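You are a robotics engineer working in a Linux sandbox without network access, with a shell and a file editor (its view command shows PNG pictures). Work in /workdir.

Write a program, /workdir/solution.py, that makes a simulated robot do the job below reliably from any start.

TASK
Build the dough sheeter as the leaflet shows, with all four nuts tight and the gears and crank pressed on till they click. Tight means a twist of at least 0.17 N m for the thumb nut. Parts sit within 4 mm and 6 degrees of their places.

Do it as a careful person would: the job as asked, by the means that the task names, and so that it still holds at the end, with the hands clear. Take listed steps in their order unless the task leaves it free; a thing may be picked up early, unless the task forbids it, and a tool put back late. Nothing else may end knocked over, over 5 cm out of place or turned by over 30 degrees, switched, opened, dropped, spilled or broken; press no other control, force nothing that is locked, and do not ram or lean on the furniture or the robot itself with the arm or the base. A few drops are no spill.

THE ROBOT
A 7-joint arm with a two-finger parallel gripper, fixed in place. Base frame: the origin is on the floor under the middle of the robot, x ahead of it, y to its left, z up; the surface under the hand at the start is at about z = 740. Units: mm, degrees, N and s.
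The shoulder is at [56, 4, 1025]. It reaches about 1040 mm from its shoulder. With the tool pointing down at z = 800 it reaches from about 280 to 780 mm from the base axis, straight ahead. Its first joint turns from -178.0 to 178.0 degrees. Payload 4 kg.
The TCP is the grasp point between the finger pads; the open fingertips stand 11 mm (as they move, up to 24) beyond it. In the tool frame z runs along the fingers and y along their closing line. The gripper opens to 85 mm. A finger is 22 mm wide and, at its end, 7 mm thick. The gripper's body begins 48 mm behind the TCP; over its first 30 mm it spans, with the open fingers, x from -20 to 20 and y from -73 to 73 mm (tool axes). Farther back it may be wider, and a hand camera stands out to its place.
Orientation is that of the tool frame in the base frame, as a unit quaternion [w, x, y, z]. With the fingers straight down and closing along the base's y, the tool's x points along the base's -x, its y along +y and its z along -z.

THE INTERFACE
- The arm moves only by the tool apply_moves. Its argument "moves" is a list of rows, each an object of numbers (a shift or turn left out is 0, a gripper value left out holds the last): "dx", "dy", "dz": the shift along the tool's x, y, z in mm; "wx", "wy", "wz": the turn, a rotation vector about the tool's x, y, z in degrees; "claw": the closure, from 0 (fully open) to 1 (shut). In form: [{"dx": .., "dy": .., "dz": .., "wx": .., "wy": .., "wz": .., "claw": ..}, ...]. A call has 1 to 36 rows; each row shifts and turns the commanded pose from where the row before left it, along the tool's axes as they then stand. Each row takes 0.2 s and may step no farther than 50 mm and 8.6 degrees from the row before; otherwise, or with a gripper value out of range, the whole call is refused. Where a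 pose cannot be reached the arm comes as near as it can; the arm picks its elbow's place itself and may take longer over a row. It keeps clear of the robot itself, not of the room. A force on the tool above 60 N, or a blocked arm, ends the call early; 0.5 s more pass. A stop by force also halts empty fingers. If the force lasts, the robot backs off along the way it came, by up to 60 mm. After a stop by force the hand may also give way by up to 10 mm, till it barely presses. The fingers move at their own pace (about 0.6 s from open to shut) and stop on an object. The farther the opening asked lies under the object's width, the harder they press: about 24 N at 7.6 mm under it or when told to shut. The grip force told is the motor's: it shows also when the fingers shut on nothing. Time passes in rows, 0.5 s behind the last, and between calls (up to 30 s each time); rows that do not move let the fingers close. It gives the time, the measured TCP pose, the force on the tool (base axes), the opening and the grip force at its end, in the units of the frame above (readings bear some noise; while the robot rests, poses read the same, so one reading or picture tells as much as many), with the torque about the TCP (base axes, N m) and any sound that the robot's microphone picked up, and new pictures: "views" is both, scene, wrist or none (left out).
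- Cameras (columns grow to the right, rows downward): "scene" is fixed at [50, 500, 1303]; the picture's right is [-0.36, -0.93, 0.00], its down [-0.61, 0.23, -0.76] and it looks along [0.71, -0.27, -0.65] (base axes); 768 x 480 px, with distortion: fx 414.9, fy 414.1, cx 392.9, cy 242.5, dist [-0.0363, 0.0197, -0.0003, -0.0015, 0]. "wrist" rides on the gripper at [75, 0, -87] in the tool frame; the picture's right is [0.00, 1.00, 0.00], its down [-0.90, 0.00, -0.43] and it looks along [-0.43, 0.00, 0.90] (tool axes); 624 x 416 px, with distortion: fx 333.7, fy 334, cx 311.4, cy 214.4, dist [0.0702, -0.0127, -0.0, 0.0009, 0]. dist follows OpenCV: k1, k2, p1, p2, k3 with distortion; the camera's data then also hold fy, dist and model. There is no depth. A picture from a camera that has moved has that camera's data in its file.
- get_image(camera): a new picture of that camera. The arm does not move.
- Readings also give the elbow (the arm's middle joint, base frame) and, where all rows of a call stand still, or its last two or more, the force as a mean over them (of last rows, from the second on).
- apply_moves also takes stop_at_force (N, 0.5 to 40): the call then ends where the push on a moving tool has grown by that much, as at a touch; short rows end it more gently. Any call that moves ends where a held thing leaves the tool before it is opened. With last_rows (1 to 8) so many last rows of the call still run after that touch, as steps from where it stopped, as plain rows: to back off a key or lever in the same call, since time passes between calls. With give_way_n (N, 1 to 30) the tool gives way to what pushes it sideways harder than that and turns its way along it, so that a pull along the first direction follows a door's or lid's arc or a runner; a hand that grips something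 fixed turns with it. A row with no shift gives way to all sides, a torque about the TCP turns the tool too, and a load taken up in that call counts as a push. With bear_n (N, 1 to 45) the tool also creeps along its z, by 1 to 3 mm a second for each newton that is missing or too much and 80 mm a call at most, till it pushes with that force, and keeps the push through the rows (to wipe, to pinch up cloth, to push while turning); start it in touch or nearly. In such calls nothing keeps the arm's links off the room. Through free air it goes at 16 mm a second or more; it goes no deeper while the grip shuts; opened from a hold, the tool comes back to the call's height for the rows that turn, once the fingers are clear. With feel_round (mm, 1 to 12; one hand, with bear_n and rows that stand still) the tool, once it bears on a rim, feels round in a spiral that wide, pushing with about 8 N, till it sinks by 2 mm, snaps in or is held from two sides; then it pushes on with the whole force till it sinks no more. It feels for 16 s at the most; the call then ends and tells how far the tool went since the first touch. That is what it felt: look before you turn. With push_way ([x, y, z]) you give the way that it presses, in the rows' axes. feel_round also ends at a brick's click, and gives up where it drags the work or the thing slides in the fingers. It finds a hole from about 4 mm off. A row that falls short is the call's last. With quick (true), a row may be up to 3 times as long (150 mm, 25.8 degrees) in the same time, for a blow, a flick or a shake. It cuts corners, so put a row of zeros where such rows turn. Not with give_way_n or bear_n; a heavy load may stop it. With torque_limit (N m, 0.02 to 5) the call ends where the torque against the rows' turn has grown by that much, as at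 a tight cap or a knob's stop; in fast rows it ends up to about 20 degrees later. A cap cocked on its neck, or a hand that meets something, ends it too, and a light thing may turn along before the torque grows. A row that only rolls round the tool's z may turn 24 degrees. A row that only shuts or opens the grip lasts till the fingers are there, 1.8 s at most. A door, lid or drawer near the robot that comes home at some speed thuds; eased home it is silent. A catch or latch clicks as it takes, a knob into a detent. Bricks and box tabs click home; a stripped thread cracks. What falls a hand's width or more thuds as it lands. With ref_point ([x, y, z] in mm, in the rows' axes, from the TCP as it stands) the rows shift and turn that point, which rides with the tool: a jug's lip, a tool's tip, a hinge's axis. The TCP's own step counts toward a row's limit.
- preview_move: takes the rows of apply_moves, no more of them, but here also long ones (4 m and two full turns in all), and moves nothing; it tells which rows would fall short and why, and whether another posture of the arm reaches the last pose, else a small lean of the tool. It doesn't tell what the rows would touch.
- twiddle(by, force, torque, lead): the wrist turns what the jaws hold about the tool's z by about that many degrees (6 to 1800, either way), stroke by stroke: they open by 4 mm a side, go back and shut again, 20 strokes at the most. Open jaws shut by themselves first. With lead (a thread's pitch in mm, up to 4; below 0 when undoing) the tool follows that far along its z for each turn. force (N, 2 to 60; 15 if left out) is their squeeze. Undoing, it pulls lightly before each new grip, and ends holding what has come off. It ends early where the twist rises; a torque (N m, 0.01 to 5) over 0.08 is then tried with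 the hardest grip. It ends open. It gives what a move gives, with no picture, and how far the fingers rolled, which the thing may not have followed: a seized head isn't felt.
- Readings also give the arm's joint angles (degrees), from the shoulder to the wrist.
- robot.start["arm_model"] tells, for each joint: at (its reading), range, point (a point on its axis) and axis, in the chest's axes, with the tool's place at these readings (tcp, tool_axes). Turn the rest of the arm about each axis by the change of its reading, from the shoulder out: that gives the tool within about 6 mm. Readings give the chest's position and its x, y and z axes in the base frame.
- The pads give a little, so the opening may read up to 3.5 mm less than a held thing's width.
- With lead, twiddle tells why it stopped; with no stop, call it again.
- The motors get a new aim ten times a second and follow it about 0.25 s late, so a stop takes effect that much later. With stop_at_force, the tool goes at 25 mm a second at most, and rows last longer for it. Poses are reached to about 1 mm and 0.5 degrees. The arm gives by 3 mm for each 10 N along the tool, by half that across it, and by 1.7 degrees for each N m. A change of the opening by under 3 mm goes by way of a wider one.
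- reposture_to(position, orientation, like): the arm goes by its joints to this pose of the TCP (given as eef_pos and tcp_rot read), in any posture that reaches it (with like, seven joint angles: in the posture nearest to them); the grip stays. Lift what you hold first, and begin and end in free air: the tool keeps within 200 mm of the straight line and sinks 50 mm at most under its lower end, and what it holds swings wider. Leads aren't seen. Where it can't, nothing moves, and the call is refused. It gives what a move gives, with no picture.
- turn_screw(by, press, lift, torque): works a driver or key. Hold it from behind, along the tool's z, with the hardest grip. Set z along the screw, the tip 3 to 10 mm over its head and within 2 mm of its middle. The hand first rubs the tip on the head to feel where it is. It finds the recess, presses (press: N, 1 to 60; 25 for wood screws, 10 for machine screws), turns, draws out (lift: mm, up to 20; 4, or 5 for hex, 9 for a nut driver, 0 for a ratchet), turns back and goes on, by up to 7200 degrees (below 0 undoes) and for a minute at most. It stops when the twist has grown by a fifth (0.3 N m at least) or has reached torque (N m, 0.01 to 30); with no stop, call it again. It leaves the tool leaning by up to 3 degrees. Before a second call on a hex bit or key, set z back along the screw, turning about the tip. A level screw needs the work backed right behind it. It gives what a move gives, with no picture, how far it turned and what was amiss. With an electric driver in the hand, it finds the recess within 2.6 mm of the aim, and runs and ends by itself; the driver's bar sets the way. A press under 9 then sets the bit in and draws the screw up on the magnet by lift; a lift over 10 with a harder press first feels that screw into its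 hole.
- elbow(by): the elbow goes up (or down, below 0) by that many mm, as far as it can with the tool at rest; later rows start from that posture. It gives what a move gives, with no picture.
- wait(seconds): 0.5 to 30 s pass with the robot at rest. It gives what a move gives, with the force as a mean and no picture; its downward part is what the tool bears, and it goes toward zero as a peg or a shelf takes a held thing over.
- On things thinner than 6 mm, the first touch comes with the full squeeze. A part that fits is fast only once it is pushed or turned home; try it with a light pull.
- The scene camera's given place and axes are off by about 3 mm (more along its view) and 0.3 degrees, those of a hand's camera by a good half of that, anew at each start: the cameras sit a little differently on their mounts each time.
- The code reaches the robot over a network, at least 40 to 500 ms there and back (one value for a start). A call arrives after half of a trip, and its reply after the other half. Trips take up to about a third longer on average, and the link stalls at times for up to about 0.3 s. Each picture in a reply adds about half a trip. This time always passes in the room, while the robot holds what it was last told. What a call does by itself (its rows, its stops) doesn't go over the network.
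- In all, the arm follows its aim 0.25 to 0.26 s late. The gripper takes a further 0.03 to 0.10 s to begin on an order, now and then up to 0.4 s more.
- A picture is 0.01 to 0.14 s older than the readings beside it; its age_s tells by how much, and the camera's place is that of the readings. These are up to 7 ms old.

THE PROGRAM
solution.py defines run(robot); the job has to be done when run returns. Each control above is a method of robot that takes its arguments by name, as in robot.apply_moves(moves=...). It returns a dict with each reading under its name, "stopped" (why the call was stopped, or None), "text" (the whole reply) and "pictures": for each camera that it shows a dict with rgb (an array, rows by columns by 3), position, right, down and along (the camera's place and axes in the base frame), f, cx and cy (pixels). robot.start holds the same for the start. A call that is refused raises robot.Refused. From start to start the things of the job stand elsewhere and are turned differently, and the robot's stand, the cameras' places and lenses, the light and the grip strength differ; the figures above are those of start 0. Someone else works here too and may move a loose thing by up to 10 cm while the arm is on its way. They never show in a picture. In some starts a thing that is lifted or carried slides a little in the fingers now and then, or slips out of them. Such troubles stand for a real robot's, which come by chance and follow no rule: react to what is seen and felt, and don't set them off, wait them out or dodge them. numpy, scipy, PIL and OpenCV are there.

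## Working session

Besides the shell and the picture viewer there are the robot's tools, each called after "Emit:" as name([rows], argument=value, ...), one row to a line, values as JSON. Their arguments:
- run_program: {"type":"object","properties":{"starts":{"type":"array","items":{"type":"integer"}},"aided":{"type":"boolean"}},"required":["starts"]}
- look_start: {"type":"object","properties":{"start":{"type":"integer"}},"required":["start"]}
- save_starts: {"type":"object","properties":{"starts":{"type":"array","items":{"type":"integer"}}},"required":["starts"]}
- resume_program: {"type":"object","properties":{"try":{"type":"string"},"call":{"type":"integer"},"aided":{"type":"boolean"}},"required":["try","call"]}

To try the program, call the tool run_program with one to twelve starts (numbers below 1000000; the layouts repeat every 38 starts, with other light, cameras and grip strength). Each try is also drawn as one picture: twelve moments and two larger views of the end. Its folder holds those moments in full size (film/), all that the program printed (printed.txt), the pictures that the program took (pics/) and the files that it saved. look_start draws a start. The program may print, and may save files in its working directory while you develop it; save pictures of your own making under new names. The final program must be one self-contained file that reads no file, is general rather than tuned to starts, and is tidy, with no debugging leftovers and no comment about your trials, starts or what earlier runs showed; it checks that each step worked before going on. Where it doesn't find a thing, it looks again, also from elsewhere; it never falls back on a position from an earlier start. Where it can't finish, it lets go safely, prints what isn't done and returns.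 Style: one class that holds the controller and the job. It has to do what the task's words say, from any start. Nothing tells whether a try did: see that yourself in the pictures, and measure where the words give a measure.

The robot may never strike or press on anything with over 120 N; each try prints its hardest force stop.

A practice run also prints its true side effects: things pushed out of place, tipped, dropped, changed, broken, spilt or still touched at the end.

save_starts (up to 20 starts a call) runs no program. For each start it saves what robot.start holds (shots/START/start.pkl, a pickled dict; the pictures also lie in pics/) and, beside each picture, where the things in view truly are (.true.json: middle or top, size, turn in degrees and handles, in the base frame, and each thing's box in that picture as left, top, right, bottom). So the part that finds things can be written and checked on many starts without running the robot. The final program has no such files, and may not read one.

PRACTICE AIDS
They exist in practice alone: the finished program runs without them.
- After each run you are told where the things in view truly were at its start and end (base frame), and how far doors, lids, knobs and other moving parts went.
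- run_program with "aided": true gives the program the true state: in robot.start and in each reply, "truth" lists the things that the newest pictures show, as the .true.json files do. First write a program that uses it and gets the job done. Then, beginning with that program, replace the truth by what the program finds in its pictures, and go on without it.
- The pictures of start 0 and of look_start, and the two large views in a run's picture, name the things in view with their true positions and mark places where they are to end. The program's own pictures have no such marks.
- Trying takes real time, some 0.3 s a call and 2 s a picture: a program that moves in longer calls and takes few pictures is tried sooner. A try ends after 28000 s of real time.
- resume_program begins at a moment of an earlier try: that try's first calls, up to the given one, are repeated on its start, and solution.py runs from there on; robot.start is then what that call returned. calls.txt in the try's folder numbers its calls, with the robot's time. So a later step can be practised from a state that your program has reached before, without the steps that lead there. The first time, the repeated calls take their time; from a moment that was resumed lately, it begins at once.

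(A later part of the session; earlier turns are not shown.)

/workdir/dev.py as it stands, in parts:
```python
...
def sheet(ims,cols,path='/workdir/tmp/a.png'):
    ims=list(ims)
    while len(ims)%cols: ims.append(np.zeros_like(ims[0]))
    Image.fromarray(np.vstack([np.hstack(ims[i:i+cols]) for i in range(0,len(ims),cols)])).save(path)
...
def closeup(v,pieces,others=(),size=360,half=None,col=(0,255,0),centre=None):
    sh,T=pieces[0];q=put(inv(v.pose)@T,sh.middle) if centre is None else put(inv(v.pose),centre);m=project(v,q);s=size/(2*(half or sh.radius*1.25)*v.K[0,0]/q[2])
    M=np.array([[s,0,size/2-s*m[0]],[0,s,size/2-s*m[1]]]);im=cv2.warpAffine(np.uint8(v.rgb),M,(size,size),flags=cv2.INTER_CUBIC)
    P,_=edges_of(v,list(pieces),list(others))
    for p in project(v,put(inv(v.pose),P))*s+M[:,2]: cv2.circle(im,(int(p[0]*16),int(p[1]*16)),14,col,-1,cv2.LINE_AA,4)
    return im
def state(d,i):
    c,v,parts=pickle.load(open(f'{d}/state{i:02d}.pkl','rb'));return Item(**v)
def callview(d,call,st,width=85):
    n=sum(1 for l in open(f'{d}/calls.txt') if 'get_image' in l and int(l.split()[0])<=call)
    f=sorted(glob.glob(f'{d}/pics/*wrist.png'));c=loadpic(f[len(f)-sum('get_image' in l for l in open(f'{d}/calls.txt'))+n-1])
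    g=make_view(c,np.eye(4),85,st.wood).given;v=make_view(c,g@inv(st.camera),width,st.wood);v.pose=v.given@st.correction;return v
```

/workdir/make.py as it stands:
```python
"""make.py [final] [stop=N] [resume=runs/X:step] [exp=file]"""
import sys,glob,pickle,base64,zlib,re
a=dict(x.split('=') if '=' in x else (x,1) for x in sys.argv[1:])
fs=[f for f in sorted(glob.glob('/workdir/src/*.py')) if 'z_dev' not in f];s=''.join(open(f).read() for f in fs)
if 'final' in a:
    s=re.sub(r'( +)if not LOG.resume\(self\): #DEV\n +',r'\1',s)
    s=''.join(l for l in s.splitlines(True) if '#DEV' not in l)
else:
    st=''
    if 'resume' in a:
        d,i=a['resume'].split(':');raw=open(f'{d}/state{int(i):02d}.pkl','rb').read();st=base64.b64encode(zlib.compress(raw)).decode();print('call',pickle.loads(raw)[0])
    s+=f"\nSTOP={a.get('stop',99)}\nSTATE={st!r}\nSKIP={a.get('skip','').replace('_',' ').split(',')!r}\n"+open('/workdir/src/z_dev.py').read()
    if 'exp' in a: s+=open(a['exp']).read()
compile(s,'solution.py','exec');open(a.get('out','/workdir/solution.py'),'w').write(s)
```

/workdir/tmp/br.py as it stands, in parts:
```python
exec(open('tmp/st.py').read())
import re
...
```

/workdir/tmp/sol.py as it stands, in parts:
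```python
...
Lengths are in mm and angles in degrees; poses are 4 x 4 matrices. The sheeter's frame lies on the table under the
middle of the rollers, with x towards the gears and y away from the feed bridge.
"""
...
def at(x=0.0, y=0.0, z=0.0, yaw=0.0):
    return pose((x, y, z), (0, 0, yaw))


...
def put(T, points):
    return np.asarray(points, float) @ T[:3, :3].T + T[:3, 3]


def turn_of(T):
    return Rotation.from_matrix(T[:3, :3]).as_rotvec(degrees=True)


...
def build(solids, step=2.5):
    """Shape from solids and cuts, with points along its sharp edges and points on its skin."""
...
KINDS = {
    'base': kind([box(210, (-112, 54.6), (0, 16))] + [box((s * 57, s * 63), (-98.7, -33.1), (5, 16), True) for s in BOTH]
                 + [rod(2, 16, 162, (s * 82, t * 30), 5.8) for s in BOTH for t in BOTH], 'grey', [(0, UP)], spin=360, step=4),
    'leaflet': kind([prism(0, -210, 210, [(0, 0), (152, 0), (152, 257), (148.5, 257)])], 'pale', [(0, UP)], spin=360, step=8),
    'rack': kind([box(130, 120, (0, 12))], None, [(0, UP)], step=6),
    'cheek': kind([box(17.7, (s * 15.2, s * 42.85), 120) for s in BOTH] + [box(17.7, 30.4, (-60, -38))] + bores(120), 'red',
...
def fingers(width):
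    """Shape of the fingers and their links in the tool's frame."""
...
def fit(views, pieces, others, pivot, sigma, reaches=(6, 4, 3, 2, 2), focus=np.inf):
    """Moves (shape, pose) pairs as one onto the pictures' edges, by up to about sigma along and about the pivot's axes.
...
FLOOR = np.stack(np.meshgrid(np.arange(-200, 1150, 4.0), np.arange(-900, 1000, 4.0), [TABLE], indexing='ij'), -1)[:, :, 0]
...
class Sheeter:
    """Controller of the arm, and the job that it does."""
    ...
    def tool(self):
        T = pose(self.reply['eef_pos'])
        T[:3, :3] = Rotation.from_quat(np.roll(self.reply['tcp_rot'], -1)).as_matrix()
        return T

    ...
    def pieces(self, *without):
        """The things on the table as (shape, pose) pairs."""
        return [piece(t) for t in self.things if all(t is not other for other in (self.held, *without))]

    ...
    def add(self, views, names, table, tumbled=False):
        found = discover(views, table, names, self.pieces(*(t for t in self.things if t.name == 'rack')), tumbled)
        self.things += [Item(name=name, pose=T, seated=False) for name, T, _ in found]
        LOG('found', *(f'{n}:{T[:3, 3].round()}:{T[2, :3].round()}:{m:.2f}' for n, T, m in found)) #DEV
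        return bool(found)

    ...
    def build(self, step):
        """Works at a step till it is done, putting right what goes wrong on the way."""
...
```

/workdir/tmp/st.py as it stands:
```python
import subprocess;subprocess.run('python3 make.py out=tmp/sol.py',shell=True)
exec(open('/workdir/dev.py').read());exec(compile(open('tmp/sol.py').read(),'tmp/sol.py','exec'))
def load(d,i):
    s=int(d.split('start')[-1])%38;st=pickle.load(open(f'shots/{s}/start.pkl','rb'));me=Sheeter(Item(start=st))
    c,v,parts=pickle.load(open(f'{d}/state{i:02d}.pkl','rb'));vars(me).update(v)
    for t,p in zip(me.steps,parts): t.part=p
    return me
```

View /workdir/tmp/a.png

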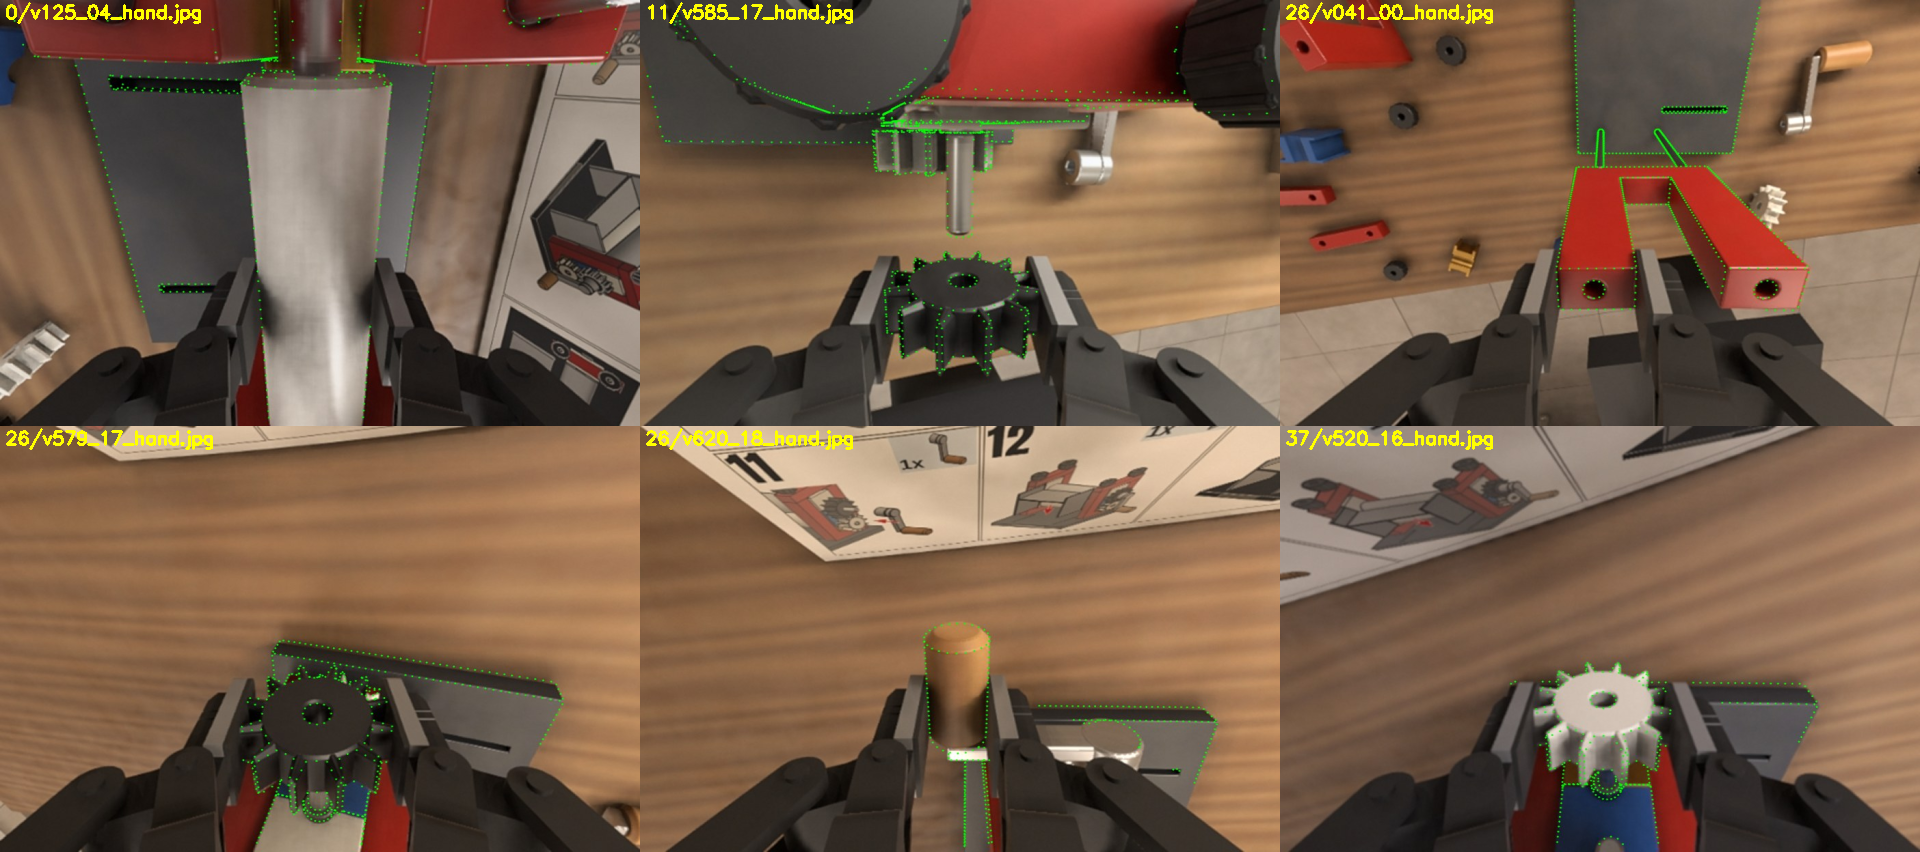

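```bash
cd /workdir; cat > tmp/seg.sh <<'E'
#!/bin/bash
# seg.sh run start from to
awk -v a=$3 -v b=$4 '{c=substr($1,2)+0; if(c>=a&&c<=b)print}' runs/$1_start$2/log.txt | sed -E 's/ [0-9]+s [0-9]+r\] +/] /; s/ q \[[^]]*\]//; s/ M \[[^]]*\]//; s/  +/ /g' | cut -c1-${5:-190}
E
chmod +x tmp/seg.sh; for p in 11:275:292 26:60:80 26:184:200 29:62:78; do IFS=: read s a b <<< $p; echo == $s; tmp/seg.sh 017 $s $a $b | grep -v "wide"; done
```

```text
== 11
[275] mv 3 stop=10 [571.4 50.5 933.6] e [-0.3 0.6 0.4] 0.3 F [-0.7, -0.2, -0.5] w 17.9 
[276] mv 1 [571.4 50.5 933.6] e [-0.3 0.6 0.4] 0.3 F [0.7, 0.1, -1.0] w 17.9 
[277] mv 1 [571.6 50.5 933.5] e [-0.1 0.6 0.3] 0.3 F [-0.2, 0.7, 0.1] w 17.9 
[278] mv 1 [571.8 50. 933.2] e [ 0.1 0.1 -0. ] 0.3 F [-0.6, -0.4, -0.4] w 17.9 
[279] mv 7 stop=7 [571.9 50.1 931.2] e [0.2 0.2 8. ] 0.3 F [1.7, 2.5, 1.0] w 17.9 stopped in row 6: FORCE; 
[280] mv 3 bear=8 feel=3 [570.7 50.9 907.8] e [ -1.2 0.8 -23.4] 0.4 F [-0.4, 0.7, 0.6] w 17.9 the tool went since the first touch: [-1.3, 0.8, -23.4] | stopped in row 3: it sank and bears ag
[280] entered -22.439378452834614
[281] mv 6 stop=7 [571. 50.9 907.8] e [ 0.3 -0. 8.6] 0.0 F [-0.2, 0.1, 0.3] w 17.9 stopped in row 5: FORCE; 
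[281] seated 3.5606116884782586 [ 0.61 -1.08 3.56]
[282] mv 7 stop=10 [571.6 50.8 907.7] e [ 0.6 -0.1 10. ] 0.0 F [-0.4, -0.5, -0.7] w 17.9 stopped in row 6: FORCE; 
[282] seated 3.4606466474897863 [ 0. -1.01 3.46]
[283] mv 8 stop=13 [571.6 50.9 907.7] e [-0. 0.1 11.5] 0.0 F [0.4, -0.2, 0.2] w 17.9 stopped in row 7: FORCE; 
[283] seated 3.4605919860974304 [ 0.01 -1.11 3.46]
[284] mv 10 stop=12 [570.6 50.2 946.5] e [-1. -0.7 0.3] 0.0 F [0.0, 0.6, -1.2] w 17.9 
[284] TROUBLE stuck
[285] in hand [0.36 0.2 0.05] [-0. -0.01 0.26] found 0.38
[285] base [-0.17 -0.32] 0.01 found 0.60 of 472
[285] host base [-0. -0. 0.] [0. 0. 0.] found 0.06 of 1
[286] mv 3 stop=10 [570.3 48.7 933.1] e [-1. -0.5 -0.2] 0.3 F [-0.9, 0.3, -0.5] w 17.9 
[287] mv 1 [571.1 49.7 933.1] e [-0.2 0.5 -0.2] 0.2 F [-0.6, 0.1, -1.3] w 17.9 
[288] mv 7 stop=7 [571.7 50.6 923.2] e [ 0.4 1.4 -0.1] 0.3 F [-0.6, 2.9, 0.6] w 17.9 
[288] entered -7.087115247474575
[289] mv 3 stop=10 [571.4 50.6 922.6] e [ 0.1 1.4 13.2] 0.5 F [-0.6, 2.4, 1.2] w 17.9 stopped in row 3: FORCE; 
[290] mv 16 stop=7 [571.4 50.6 922.6] e [-0. -0. 23.3] 0.2 F [-0.3, 2.3, 1.3] w 17.9 stopped in row 5: FORCE; 
[290] seated 18.311534832613887 [-0.09 -1.49 18.31]
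[291] mv 17 stop=10 [571. 50.7 908. ] e [-0.4 0.1 10.2] 0.1 F [2.3, 2.8, -0.4] w 17.9 stopped in row 16: FORCE; 
[291] seated 3.713264795594754 [ 0.29 -1.59 3.71]
[292] mv 1 [571.5 50.8 907.8] e [-0.9 -1.5 -0.1] 0.2 F [-1.7, 1.9, 0.6] w 17.9 
== 26
[60] mv 4 [630.4 316.1 904.9] e [ 2.8 -0.7 -0.4] 0.6 F [-0.4, -0.8, -3.1] w 28.2 
[61] mv 21 [ 667.4 45.8 1040. ] e [-2.8 0.4 0.9] 0.6 F [-0.1, -0.1, -3.2] w 28.2 
[62] in hand [0.57 0.54 0.03] [-0.07 0.08 0.09] found 0.36
[62] base [-0.29 0.32] 0.27 found 0.67 of 300
[62] host base [-0.04 -0.03 0. ] [-0. -0. -0.01] found 0.33 of 12
[63] mv 3 stop=10 [ 669.6 46.7 1026.4] e [-0. 0. 0.2] 0.4 F [0.1, 0.1, -4.2] w 28.2 
[64] mv 7 stop=7 [ 669.7 46.8 1017.8] e [0.1 0.1 1.6] 0.2 F [1.6, 0.5, -4.2] w 28.2 
[64] entered -5.259550063848366
[65] mv 28 stop=10 [670.4 46.2 882.5] e [ 0.8 -0.4 2.1] 0.2 F [5.3, -2.1, -2.6] w 28.2 
[66] mv 7 stop=7 [670.5 46.1 881.8] e [ 0.9 -0.5 11.8] 0.7 F [2.9, -2.0, -2.4] w 28.2 stopped in row 6: FORCE; 
[66] seated 4.967621673339009 [0.88 0.3 4.97]
[67] mv 1 [670.5 46.1 881.8] e [-1.7 1.2 0.7] 0.1 F [-0.2, -1.9, -0.8] w 28.2 
[68] mv 8 stop=10 [670.5 46.1 881.8] e [ 0. 0. 11.5] 0.3 F [-0.4, -0.5, -1.5] w 28.2 stopped in row 7: FORCE; 
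[68] seated 4.904459869623907 [0.72 0.17 4.9 ]
[69] mv 9 stop=13 [670.7 46. 881.8] e [ 0.2 -0.1 12.9] 0.1 F [0.1, -0.1, -1.9] w 28.2 stopped in row 8: FORCE; 
[69] seated 4.9106238020301145 [1.05 0.12 4.91]
[71] mv 40 stop=12 [ 671. 45.6 1037.2] e [ 0.3 -0.4 -1.7] 0.2 F [0.8, -0.6, -3.0] w 28.2 
[71] TROUBLE stuck
[72] in hand [ 0.5 -0.06 0.08] [-0.03 -0.24 -0.09] found 0.41
[72] base [-0.37 -0.01] 0.10 found 0.62 of 308
[72] host base [-0.04 0.03 0. ] [ 0. -0. 0.] found 0.21 of 7
[73] mv 3 stop=10 [ 669.7 46.7 1025.3] e [ 0.9 -0.2 -0.9] 0.2 F [-0.2, -0.3, -3.0] w 28.2 
[74] mv 1 [ 669.1 46.9 1025.8] e [ 0.3 0. -0.4] 0.2 F [0.5, -0.7, -2.7] w 28.2 
[75] mv 7 stop=7 [ 668.8 46.1 1016.7] e [-0. -0.8 0.5] 0.2 F [0.6, 0.5, -2.7] w 28.2 
[75] entered -6.543231654806675
[76] mv 27 stop=10 [670.2 45.7 882.2] e [ 1.4 -1.2 0.4] 0.4 F [4.7, 0.1, -1.5] w 28.2 
[77] mv 7 stop=7 [670.2 45.3 881.9] e [ 1.4 -1.6 10.1] 0.2 F [3.8, -0.5, -3.4] w 28.2 stopped in row 5: FORCE; 
[77] seated 4.7126980245931 [ 1.87 -1.2 4.71]
[78] mv 1 [670.2 45.4 882. ] e [-2.2 0.4 1.1] 0.0 F [0.0, 0.0, -1.4] w 28.2 
[79] mv 8 stop=10 [670.5 45. 881.7] e [ 0.3 -0.4 11. ] 0.3 F [0.6, -0.1, -1.4] w 28.2 stopped in row 7: FORCE; 
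[79] seated 4.553899590459864 [ 1.91 -1.34 4.55]
[80] mv 9 stop=13 [670.9 45. 881.7] e [ 0.4 0. 12.6] 0.2 F [0.2, -1.1, -1.2] w 28.2 stopped in row 8: FORCE; 
[80] seated 4.49041767896417 [ 2.2 -1.4 4.49]
== 26
[184] mv 25 [673.9 74.7 946.4] e [-1.3 0. 0.9] 0.3 F [0.2, -0.8, -0.5] w 25.8 
[185] in hand [ 1.71 -0.15 0.15] [ 0. -0.11 -0.09] found 0.45
[185] base [-0.35 0.22] -0.12 found 0.56 of 656
[185] host cheek [-0.07 -0.4 0. ] [0. 0. 0.05] found 0.58 of 35
[186] mv 3 stop=10 [673.1 72.9 933.4] e [-1.4 0.3 0.8] 0.4 F [0.1, 0.3, 0.2] w 25.8 
[187] mv 1 [674.5 73. 933.3] e [-0. 0.4 0.7] 0.1 F [0.8, -0.9, 0.3] w 25.8 
[188] mv 1 [674.5 73. 933.3] e [-0. 0.4 0.7] 0.1 F [-0.1, 0.2, -1.1] w 25.8 
[189] mv 1 [674.4 73. 931.9] e [-0.1 0.4 -0.7] 0.1 F [0.2, -0.2, -0.6] w 25.8 
[190] mv 7 stop=7 [674.3 73.1 923.9] e [-0.3 0.5 1.3] 0.3 F [2.1, 2.2, 1.8] w 25.8 
[190] entered -5.704208094391646
[191] mv 14 stop=10 [674.6 73.2 854.3] e [ 0. 0.6 -1. ] 0.2 F [1.6, 2.8, -0.9] w 25.8 
[192] mv 6 stop=7 [674.9 73.2 854.3] e [0.3 0.6 6.7] 0.1 F [1.1, 1.2, 1.5] w 25.8 stopped in row 5: FORCE; 
[192] seated 2.691227145994504 [0.13 0.65 2.69]
[193] mv 7 stop=10 [674.9 73.2 854.2] e [-0. 0. 9.1] 0.0 F [-0.7, 1.3, 0.1] w 25.8 stopped in row 7: FORCE; 
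[193] seated 2.5912271711477013 [0.13 0.65 2.59]
[194] mv 8 stop=13 [675.1 73.2 854.2] e [ 0.2 0. 10.6] 0.2 F [-0.8, 0.4, 1.1] w 25.8 stopped in row 8: FORCE; 
[194] seated 2.5873315734523623 [0.34 0.6 2.59]
[195] mv 23 stop=12 [673.5 72.5 947. ] e [-1.6 -0.7 1.4] 0.6 F [-0.5, -0.1, -0.9] w 25.8 
[195] TROUBLE stuck
[196] in hand [-0.01 0.05 0.12] [-0.01 -0.1 0.02] found 0.41
[196] base [ 0.19 -0.2 ] -0.07 found 0.57 of 659
[196] host cheek [-0.07 -0.47 0. ] [0. 0. 0.04] found 0.58 of 35
[197] mv 3 stop=10 [673.2 71.9 932.9] e [-1.5 -0.4 0.2] 0.3 F [1.1, -0.1, -0.2] w 25.8 
[198] mv 1 [674. 72.9 933.2] e [-0.7 0.6 0.5] 0.3 F [-0.2, 0.1, -0.2] w 25.8 
[199] mv 1 [675.6 71. 933.1] e [ 0.9 -1.3 0.4] 0.6 F [-0.7, 0.3, -1.1] w 25.8 
[200] mv 1 [674.9 71.8 932.2] e [ 0.2 -0.5 -0.5] 0.6 F [0.3, 0.0, -0.4] w 25.8 
== 29
[62] mv 4 [604.9 296.5 904.4] e [ 0.4 -0.2 -0.9] 0.3 F [-0.6, -0.5, -3.9] w 27.9 
[63] mv 21 [ 696.4 13.8 1039. ] e [-0.1 -0.8 -0.1] 0.4 F [-0.2, -0.3, -4.1] w 27.9 
[64] in hand [1.83 0.34 0.03] [-0.07 0.1 0. ] found 0.39
[64] base [-0.53 0.27] 0.19 found 0.68 of 299
[64] host base [0.02 0.05 0. ] [ 0. 0. -0.] found 0.24 of 7
[65] mv 3 stop=10 [ 695.4 13.9 1026.4] e [ 1.1 -1.6 0.3] 0.5 F [-0.6, 0.4, -3.1] w 27.9 
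[66] mv 1 [ 694. 15.5 1025.8] e [-0.3 0. -0.3] 0.2 F [0.0, -0.4, -3.8] w 27.9 
[67] mv 7 stop=7 [ 693.7 15.3 1015.4] e [-0.6 -0.2 -0.7] 0.4 F [2.7, -0.8, -3.3] w 27.9 
[67] entered -7.743770491156766
[68] mv 27 stop=10 [695.4 15. 884.7] e [ 1.1 -0.4 1.8] 0.2 F [4.2, -1.2, -1.4] w 27.9 
[69] mv 9 stop=7 [695.5 15.2 882.6] e [ 1.2 -0.2 12.3] 0.1 F [4.3, 0.0, -3.4] w 27.9 stopped in row 3: FORCE; 
[69] seated 5.506913265236297 [ 1.07 -0.17 5.51]
[70] mv 1 [695.6 15.3 882.5] e [-2.4 0.1 0.9] 0.1 F [0.4, 0.2, -1.8] w 27.9 
[71] mv 8 stop=10 [695.7 14.8 882.2] e [ 0.1 -0.5 11.6] 0.2 F [-0.2, 0.1, -2.0] w 27.9 stopped in row 7: FORCE; 
[71] seated 5.162445278724369 [ 1.02 -0.45 5.16]
[72] mv 9 stop=13 [696. 15.4 882.1] e [ 0.3 0.6 13.1] 0.2 F [0.7, -1.1, -1.9] w 27.9 stopped in row 8: FORCE; 
[72] seated 5.064302643615725 [1.57 0.14 5.06]
[74] mv 40 stop=12 [ 696.1 15. 1037.9] e [ 0.1 -0.4 -1.1] 0.1 F [-0.3, -0.2, -3.6] w 27.9 
[74] TROUBLE stuck
[75] in hand [-0.28 -0.21 -0. ] [0. 0.07 0.08] found 0.39
[75] base [-0.29 0.06] -0.06 found 0.67 of 295
[75] host base [0.04 0.1 0. ] [ 0. 0. -0.] found 0.20 of 8
[76] mv 3 stop=10 [ 693.3 14.9 1025.5] e [-1. -0.4 -0.6] 0.5 F [2.8, -0.5, -2.4] w 27.9 
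[77] mv 1 [ 694.1 15.2 1025.6] e [-0.2 -0.1 -0.5] 0.3 F [3.5, -0.4, -0.1] w 27.9 
[78] mv 7 stop=7 [ 694.4 15.6 1016.6] e [0.1 0.3 0.5] 0.4 F [-0.2, -0.9, 0.6] w 27.9 
[78] entered -6.546340790060697
```

```bash
cd /workdir; cat > tmp/hs.py <<'E'
import re,sys,glob,numpy as np
runs=sorted(glob.glob(f'runs/{sys.argv[1]}_start*'),key=lambda d:int(d.split('start')[-1]))
tab={}
num=lambda s:[float(x) for x in re.findall(r'-?\d+\.?\d*',s)]
for d in runs:
    L=open(d+'/log.txt').read().split('\n');st=-1
    for i,l in enumerate(L):
        if 'STEP' in l: st=int(l.split('STEP')[1].split()[0])
        if 'in hand' in l and (d,st) not in tab:
            n=num(l.split('in hand')[1]);w=max((num(L[i+k].split('wide')[1]) for k in(1,2)),key=lambda w:w[6])
            seated=[num(x.split('seated')[1])[0] for x in L[i:i+22] if 'seated' in x]
            tab[d,st]=(n[6],w[0],w[2],w[4],w[6],seated[0] if seated else np.nan)
print('   ',*[f"{d.split('start')[-1]:>21}" for d in runs[:6]])
for part in (runs[:6],runs[6:]):
  print([d.split('start')[-1] for d in part])
  for st in range(20):
    print(f'{st:2d}',*['|%2.0f>%2.0f %4.1f %4.1f %3.0f s%4.1f'%(100*t[0],100*t[4],t[1],t[2],t[3],t[5]) if (t:=tab.get((d,st))) else '|'+' '*25 for d in part])
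E
python3 tmp/hs.py 017
```

```text
                        0                     9                    11                    15                    16                    20
['0', '9', '11', '15', '16', '20']
 0 |55>61 -1.2  1.1  -0 s 0.4 |58>61 -0.2  0.5   0 s 0.3 |61>63  0.2  1.1   0 s 0.2 |61>65 -1.0  0.8   0 s 0.3 |58>66 -1.1  1.2   0 s 0.4 |67>66  0.2  0.3   0 s 0.0
 1 |61>63 -0.2  0.6   0 s 0.0 |62>63 -0.3  1.1   0 s 0.2 |65>66 -0.5  0.2   0 s 0.3 |61>66 -0.1  0.6  -0 s 0.3 |54>65 -1.4  2.1   0 s 0.6 |68>74  0.4  0.9  -0 s 0.5
 2 |67>70 -0.4  0.6  -1 s 9.4 |66>71 -1.2  1.8  -1 s 9.4 |60>66 -0.9  1.3  -1 s 9.7 |66>72 -1.1  1.4  -0 s 9.2 |67>77 -1.7  2.0  -1 s 9.8 |69>73 -1.3  0.9  -0 s 9.4
 3 |71>76 -0.9  0.9  -1 s 8.6 |60>68 -1.1  2.2  -1 s 9.5 |66>68 -0.8  0.4  -1 s 2.1 |63>70 -0.9  1.3  -1 s 9.3 |64>74 -2.0  1.9  -1 s 7.1 |                         
 4 |52>71  1.6  0.9  -0 s 0.5 |70>74  0.1 -0.8  -0 s 0.0 |64>67  0.8 -0.6   0 s-0.1 |70>70 -0.6 -0.2  -0 s 0.1 |73>73 -0.3  0.1   0 s-0.4 |                         
 5 |70>73 -0.2  0.4  -0 s 0.4 |65>72 -0.9  1.1  -0 s 0.3 |64>65 -0.3  0.5   0 s 0.2 |66>66 -1.1  0.8   0 s 0.2 |69>73 -0.5  0.8  -0 s 0.5 |                         
 6 |63>71 -1.7  1.4  -1 s 0.6 |69>75  0.4  0.6  -0 s 0.4 |65>65 -1.9  0.3  -0 s 0.2 |63>67 -1.1  1.2   1 s 0.5 |68>75 -0.4  0.9  -1 s 0.2 |                         
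 7 |60>65  0.0 -0.7  -0 s-0.3 |59>64  0.3 -0.8  -0 s 0.0 |51>61  0.7 -1.2   0 s-0.4 |61>65  0.3 -0.8  -0 s-0.2 |64>56 -0.3  1.9  -3 s-0.0 |                         
 8 |62>69  0.3  0.4  -1 s 0.2 |65>74 -0.6  1.0   1 s 0.5 |63>66 -0.9 -0.2   1 s 0.6 |65>70 -0.9  0.8   1 s 0.4 |73>79 -1.0  0.9   1 s 0.2 |                         
 9 |63>69  0.2  0.5  -1 s 0.2 |66>76 -0.6  1.3   2 s 0.3 |64>64 -0.1 -0.0   0 s 0.4 |65>67 -0.3 -0.1   2 s 0.5 |68>73 -2.0  1.1   1 s 0.2 |                         
10 |69>70 -0.5  0.7   0 s 0.4 |67>68  0.1  0.5   1 s 0.4 |34>65 -0.6  3.5  -1 s 3.6 |62>66 -0.4  0.7   0 s 0.6 |67>74 -0.2  0.2   1 s 0.2 |                         
11 |76>78 -0.7  0.9  -1 s 0.7 |                          |69>65  0.1  0.4  -1 s 0.6 |71>70 -0.3  0.5  -0 s 0.3 |65>73 -1.4  0.6   1 s 0.7 |                         
12 |45>51 -1.2  1.2  -1 s 6.2 |                          |51>56 -1.3  1.7  -1 s 6.0 |52>59 -2.5  4.0  -3 s 6.3 |49>62 -2.6  3.0  -1 s 6.3 |                         
13 |39>55 -2.6  2.8   3 s 6.5 |                          |47>58 -1.4  3.1  -2 s 6.3 |44>57 -2.2  2.3   2 s 5.9 |52>62 -3.1  4.0  -2 s 6.0 |                         
14 |                          |                          |44>54 -1.5  2.3  -1 s 4.9 |54>58 -2.5  3.8  -3 s 6.6 |43>45 -1.0  1.0  -0 s 6.3 |                         
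15 |                          |                          |45>53 -0.9  2.0  -1 s 6.1 |47>57 -2.1  3.6  -3 s 6.4 |44>52 -2.2  2.9  -3 s 6.0 |                         
16 |                          |                          |51>54 -2.8  0.6   1 s-1.0 |44>46 -1.6  1.1   1 s-1.1 |51>55 -0.2  0.9   1 s-2.3 |                         
17 |                          |                          |12>46 -1.9 -4.8   2 s nan |47>52 -0.7  0.9   3 s-0.1 |43>47 -0.4  1.4   1 s-1.1 |                         
18 |                          |                          |52>60  1.3 -0.5  -2 s-0.1 |44>59  2.6 -3.5   3 s-1.1 |38>53  2.8 -3.4   3 s 1.0 |                         
19 |                          |                          |56>65 -2.5  4.3  -1 s 2.8 |54>62 -0.9  1.6   1 s 2.6 |48>67 -1.9  4.4  -1 s-2.1 |                         
['26', '29', '31', '33', '36', '37']
 0 |24>66 -1.4 11.4   0 s-0.3 |57>59 -0.7  0.5   0 s 2.4 |67>68  0.0  0.3  -0 s 0.5 |67>68 -0.7  0.1   0 s 0.3 |56>59  0.3  0.8   0 s 0.4 |39>61 -0.5  5.7   0 s 0.0
 1 |36>62 -0.6  4.5  -0 s 5.0 |39>60  0.2  5.0   0 s 5.5 |63>69  0.0  0.9   0 s 0.4 |60>62 -0.6  0.6   0 s 0.1 |51>64  0.3  1.2   0 s 0.8 |47>63 -0.1  2.8   0 s 3.0
 2 |66>68 -0.9  0.5  -1 s10.2 |61>66 -0.2  0.9  -1 s 8.8 |64>71 -1.2  1.8  -1 s 9.4 |68>74 -1.3  1.4  -1 s 8.9 |55>57 -0.1  1.1  -1 s 1.8 |57>60 -0.9  1.0  -1 s 9.5
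 3 |63>69  0.1  1.1  -0 s 3.0 |59>68 -1.1  1.5  -1 s 9.4 |64>72 -1.3  1.6  -1 s 4.7 |66>73 -1.6  1.4  -1 s10.6 |54>58 -1.3  1.3  -1 s 9.5 |60>62 -0.6  0.9  -0 s 8.9
 4 |62>65 -0.5 -0.6  -0 s 0.1 |65>68 -0.4 -0.7  -0 s 0.1 |65>66 -0.1 -0.5  -0 s 0.1 |69>70 -0.8 -0.4  -0 s-0.0 |66>69  0.4 -0.6  -0 s-0.2 |63>66 -0.5 -0.6  -0 s 0.1
 5 |62>63 -0.7  0.9   0 s 0.1 |60>61 -0.8  0.7   0 s 0.5 |77>75 -1.0  0.5  -0 s 0.4 |71>74 -0.1  0.7  -0 s 0.4 |35>72 -1.2  5.3   1 s 5.6 |46>52 -1.6  1.7   0 s 0.5
 6 |45>61 -0.1  3.0   0 s 2.7 |59>63 -1.2  1.0   1 s 0.4 |72>72 -0.2  0.5  -0 s 0.5 |                          |68>72 -0.5  0.6   1 s 0.4 |54>57 -1.0  1.1   0 s 0.2
 7 |47>64 -0.8 -0.8  -0 s-0.2 |55>62  0.2 -0.9  -0 s-0.4 |60>64  0.5 -0.7  -0 s-0.3 |                          |58>63 -0.2 -0.8  -0 s-0.1 |59>61 -0.3 -0.6  -0 s-0.0
 8 |67>73 -0.7  0.4   1 s 0.0 |63>68 -0.8  0.2   1 s 0.5 |72>79 -1.8  0.6   1 s 0.2 |                          |72>82 -0.6  0.8   1 s 0.5 |54>57  0.7 -0.1  -1 s 0.4
 9 |64>68 -1.4  0.6   1 s 0.7 |67>73 -0.1  0.2   1 s 0.4 |71>77 -2.5  1.0   1 s 0.4 |                          |73>82 -0.8  0.7   1 s 0.2 |55>59  0.5 -0.3  -1 s 0.3
10 |64>65 -0.3  0.8  -0 s 0.6 |54>66 -0.5  0.6  -0 s 0.3 |65>74 -0.2 -0.0   1 s 0.3 |                          |71>71 -0.3 -0.4   1 s 0.1 |59>61 -0.0 -0.3   1 s 0.1
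11 |65>65 -0.0  0.3   0 s 0.4 |71>72  0.0 -0.0   1 s 0.5 |56>67 -0.6  0.2   1 s 0.4 |                          |75>73 -0.1 -0.2   1 s 0.5 |38>61 -2.0  5.8  -2 s 3.1
12 |48>53 -1.6  3.3  -4 s 6.0 |48>57 -2.2  3.3  -2 s 6.2 |53>55 -2.0  2.4  -2 s 6.1 |                          |45>57 -1.7  1.9   2 s 6.2 |41>57 -3.3  4.1  -4 s 5.9
13 |51>57 -0.0 -0.2  -4 s 6.5 |45>56 -3.2  3.4  -3 s 6.1 |52>58 -2.3  2.3  -2 s 5.8 |                          |44>56 -1.9  2.3  -1 s 6.6 |33>46 -2.4  2.2   2 s 6.1
14 |49>58 -1.2  2.0  -1 s 6.2 |47>55 -2.1  2.3  -1 s 5.9 |52>58 -2.1  3.4  -2 s 6.3 |                          |51>56 -1.0  1.8  -1 s 6.2 |49>57 -1.4  2.4  -1 s 5.9
15 |49>53 -1.0  1.1   0 s 6.5 |40>51 -1.5  1.1   3 s 6.1 |51>65 -3.1  4.2  -4 s 6.4 |                          |44>57 -1.9  3.0   3 s 6.5 |40>53 -2.3  2.4   3 s 5.7
16 |28>31 -1.4  1.0   1 s-2.3 |47>52 -1.2  0.7   1 s-2.3 |55>57 -1.7  1.2   1 s-1.1 |                          |53>53 -1.5  0.5   0 s 0.5 |28>53 -1.6 -1.5  -5 s nan
17 | 9>44 -1.2 -5.6   1 s nan |28>44 -1.0 -1.7  -3 s-2.5 |42>49 -1.1  1.5   1 s-1.6 |                          |40>43 -1.5  0.1   1 s-1.5 |31>33 -1.6  1.0   1 s 0.1
18 |37>52  1.3 -4.2   3 s nan |38>51  2.6 -3.9   3 s-1.9 |56>60  0.6 -0.9  -1 s 0.8 |                          |26>50  2.1 -4.8   4 s 0.5 |34>46  2.1 -3.5   2 s 0.9
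19 |51>68 -1.1  4.8  -1 s nan |38>55 -0.0 -1.2  -3 s nan |46>75  6.8 -8.6 -21 s15.6 |                          |43>75  8.2 -10.2 -21 s nan |43>56 -0.7  4.0  -1 s nan
```

```bash
cd /workdir; tmp/seg.sh 017 33 138 316 150 | grep -E "TROUBLE|found [a-z]|grasp|again" | head -40; echo; tmp/seg.sh 017 0 366 735 150 | grep -E "TROUBLE|found [a-z]|grasp|again|STEP" | head -60
```

```text
[138] TROUBLE the gap block slipped out
[187] again gap block [ 0.68 -0.02] 0.14 found 0.87 0.87 of 142
[187] grasp gap block [ 64.32 667.48 34.5 -15.69 -25.57 -31.54] opening 41.8 [ 0. -7.71 29.86]
[246] again gap block [-0.53 0.49] -0.15 found 0.83 0.83 of 165
[246] grasp gap block [ 46.25 548.75 78.03 0. 0. 43.6 ] opening 41.8 [ 0. 0. 31.93]
[252] TROUBLE the gap block slipped out
[256] found gap block:[439. 396. 762.]:[-0. -0. 1.]:0.83
[260] found gap block:[439. 396. 762.]:[-0. -0. 1.]:0.82
[307] again gap block [-0.06 -0.22] 0.18 found 0.83 0.83 of 163
[307] grasp gap block [ 46.25 548.19 78.03 0. 0. 43.69] opening 41.8 [ 0. 0. 31.93]
[313] TROUBLE the gap block slipped out

[366] TROUBLE the thumb nut slipped out
[395] found thumb nut:[329. 731. 752.]:[-1. 0. 0.]:0.42
[399] found thumb nut:[ 283. -339. 752.]:[-1. -0. -0.]:0.36
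[425] found thumb nut:[ 784. -473. 752.]:[-1. -0. 0.]:0.30
[432] again thumb nut [ 0.36 -0.73] -0.00 found 0.63 0.63 of 51
[432] grasp thumb nut [ 43.55 684.73 52.7 -0. -0. 1.44] opening 40.4 [-0. 0. 19.5]
[437] TROUBLE the thumb nut slipped out
[441] found thumb nut:[552. 470. 749.]:[0. 0. 1.]:0.75
[445] found thumb nut:[552. 470. 748.]:[0. 0. 1.]:0.68
[470] found thumb nut:[ 284. -340. 752.]:[-1. -0. -0.]:0.33
[475] found thumb nut:[ 284. -300. 752.]:[-1. -0. -0.]:0.34
[500] found thumb nut:[ 829. -474. 752.]:[-1. -0. 0.]:0.31
[508] again thumb nut [-0.17 0.03] 0.00 found 0.60 0.60 of 51
[508] grasp thumb nut [ 43.68 680.18 52.7 0. -0. 1.33] opening 40.4 [-0. 0. 19.5]
[552] STEP 14 thumb nut
[581] found thumb nut:[ 284. -339. 752.]:[-1. 0. -0.]:0.38
[586] found thumb nut:[ 284. -301. 752.]:[-1. -0. 0.]:0.39
[613] again thumb nut [1.03 0.16] 0.00 found 0.64 0.64 of 51
[613] grasp thumb nut [ 42.3 679.34 -18.44 1.83 -39.96 2.62] opening 40.4 [-15.75 0. 20.77]
[652] found thumb nut:[ 696. -472. 752.]:[-1. -0. 0.]:0.31
[657] found thumb nut:[ 717. -472. 752.]:[-1. -0. 0.]:0.38
[661] found thumb nut:[ 762. -475. 752.]:[-1. -0. -0.]:0.30
[664] again thumb nut [-0.62 1.36] -0.01 found 0.58 0.58 of 52
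[664] grasp thumb nut [ 44.58 560.56 52.7 -0. -0. 5.41] opening 40.4 [-0. 0. 19.5]
[670] TROUBLE the thumb nut slipped out
[698] found thumb nut:[ 282. -341. 752.]:[-1. 0. 0.]:0.30
[703] found thumb nut:[ 284. -301. 752.]:[-1. 0. -0.]:0.42
[730] again thumb nut [-3.69 0.19] 2.78 found 0.08 0.08 of 54
[730] TROUBLE the thumb nut is not where it was
```

```bash
cd /workdir; cat > tmp/maps.py <<'E'
exec(open('tmp/st.py').read())
ims=[]
for d in sys.argv[2:]:
    st=state(d,int(sys.argv[1]));im=np.zeros((*st.table.shape,3),np.uint8);im[st.table>0]=(150,120,90)
    for t in st.things:
        cv2.fillConvexPoly(im,cv2.convexHull(np.int32(((put(t.pose,KINDS[t.name].shape.skin)-FLOOR[0,0])[:,1::-1]/4).round())),(255,255,255) if t.name in('leaflet','rack') else (90,90,90) if t.name=='base' else (255,0,0) if t.name in('cheek','feed bridge') else (0,0,255))
    cv2.circle(im,(225,65),12,(0,255,0),-1);cv2.circle(im,(225,65),125,(0,155,0),1)
    im=np.ascontiguousarray(im[::-1,::-1][20:300,:400]);cv2.putText(im,d.split('start')[-1],(5,18),0,.6,(255,255,0),2);ims.append(im)
sheet(ims,4)
E
python3 tmp/maps.py 0 runs/017_start{0,9,11,15,16,20,26,29,31,33,36,37}
```

```text
(no output)
```

View /workdir/tmp/a.png

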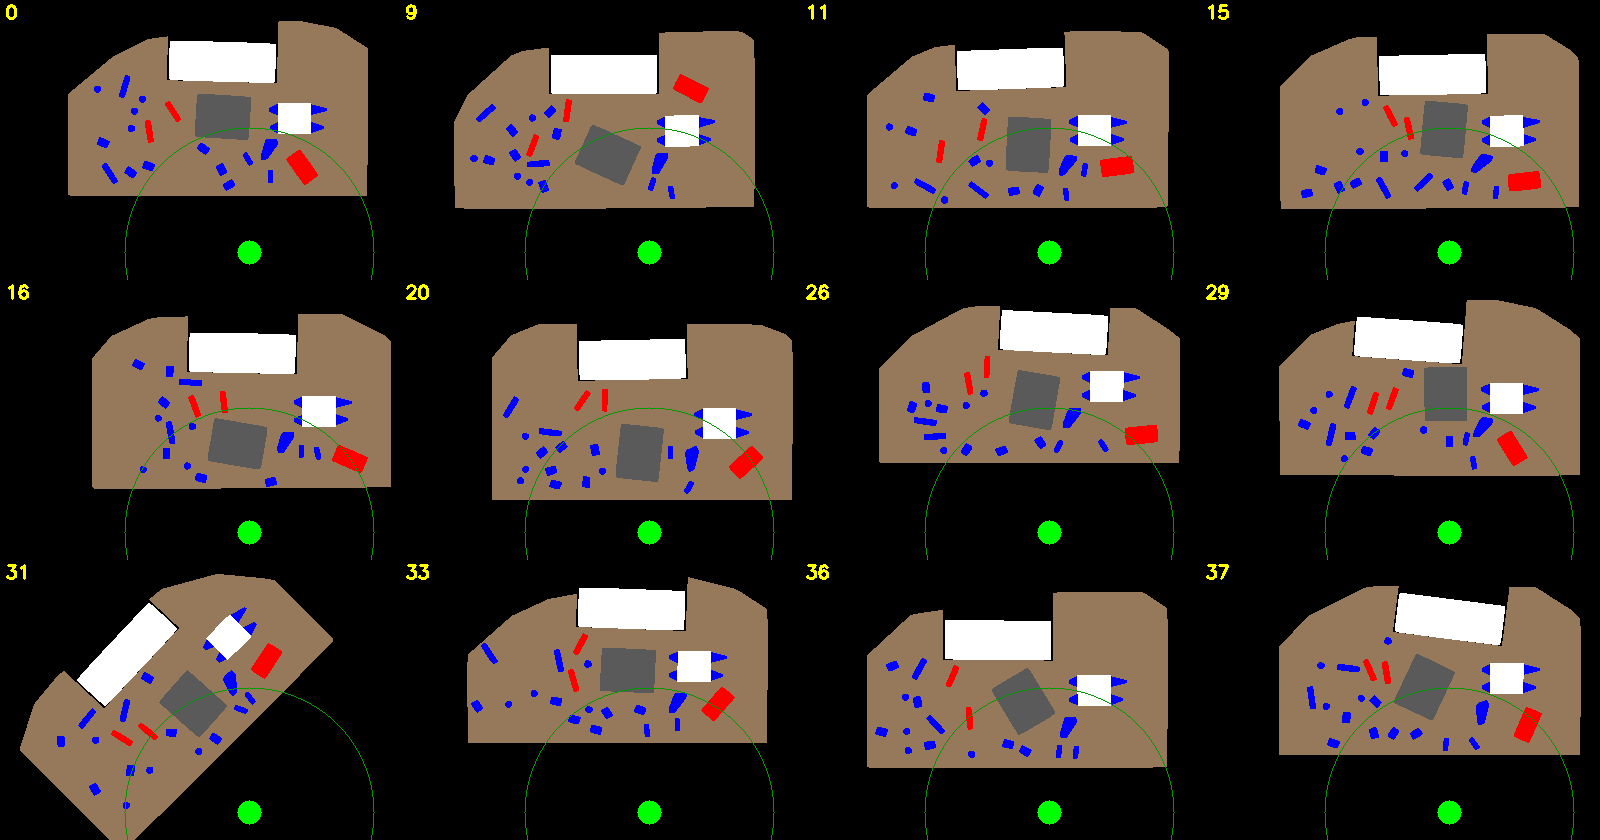

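```bash
cd /workdir; export OMP_NUM_THREADS=1
cat > tmp/hd.py <<'E'
exec(open('tmp/st.py').read())
def hands(run,steps,first=True):
    out=[]
    for d in sorted(glob.glob(f'runs/{run}_start*')):
        seen=set()
        for f in sorted(glob.glob(d+'/d*_hand.pkl')):
            i=int(os.path.basename(f).split('_')[1])
            if i not in steps or first and i in seen: continue
            seen.add(i)
            c,v,r=pickle.load(open(f,'rb'));me=Sheeter.__new__(Sheeter);vars(me).update(v);me.reply=r
            view=callview(d,c,me,r['gripper_width']);view.tool=me.tool();view.hand=[(fingers(round(r['gripper_width'])),me.tool())]
            out.append(Item(d=d,s=int(d.split('start')[-1]),i=i,me=me,view=view,T=me.tool()@me.grasp.grip,pivot=me.tool()@at(z=12),call=c))
    return out
def wide(h,shape):
    o=h.me.pieces();m,f0,_=fit([h.view],[(shape,h.T)],o,h.pivot,(1,.5,.15,.1,.15,.3),(5,3,2,2))
    m,f,n=fit([h.view],[(shape,h.T)],o,h.pivot,(3,.5,3,.3,3,.5),(10,6,4,3,2,2));m=inv(h.pivot)@m@h.pivot
    return np.r_[f0,f,m[0,3],m[2,3],turn_of(m)[1]]
def ev(hs,solids,tag,step=2.5):
    sh=build(solids,step);r=np.array([wide(h,sh) for h in hs]);print(tag,'med',np.median(r,0),'mad',np.median(abs(r-np.median(r,0)),0)[2:],flush=True)
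E
cat > tmp/h1.py <<'E'
exec(open('tmp/hd.py').read())
ims=[]
for steps,n in (((12,13),3),((18,),3),((16,17),3),((19,),3)):
    hs=[h for h in hands('017',steps) if h.s in (15,16,31)]
    for h in hs[:n]:
        sh=KINDS[h.me.held.name].shape
        ims.append(closeup(h.view,[(sh,h.T)],h.me.pieces(),size=440,half={12:20,13:20,18:32,16:32,17:32,19:55}[h.i],centre=put(h.me.tool(),(0,0,{19:30}.get(h.i,20)))))
sheet(ims,4)
E
python3 tmp/h1.py
```

```text
(no output)
```

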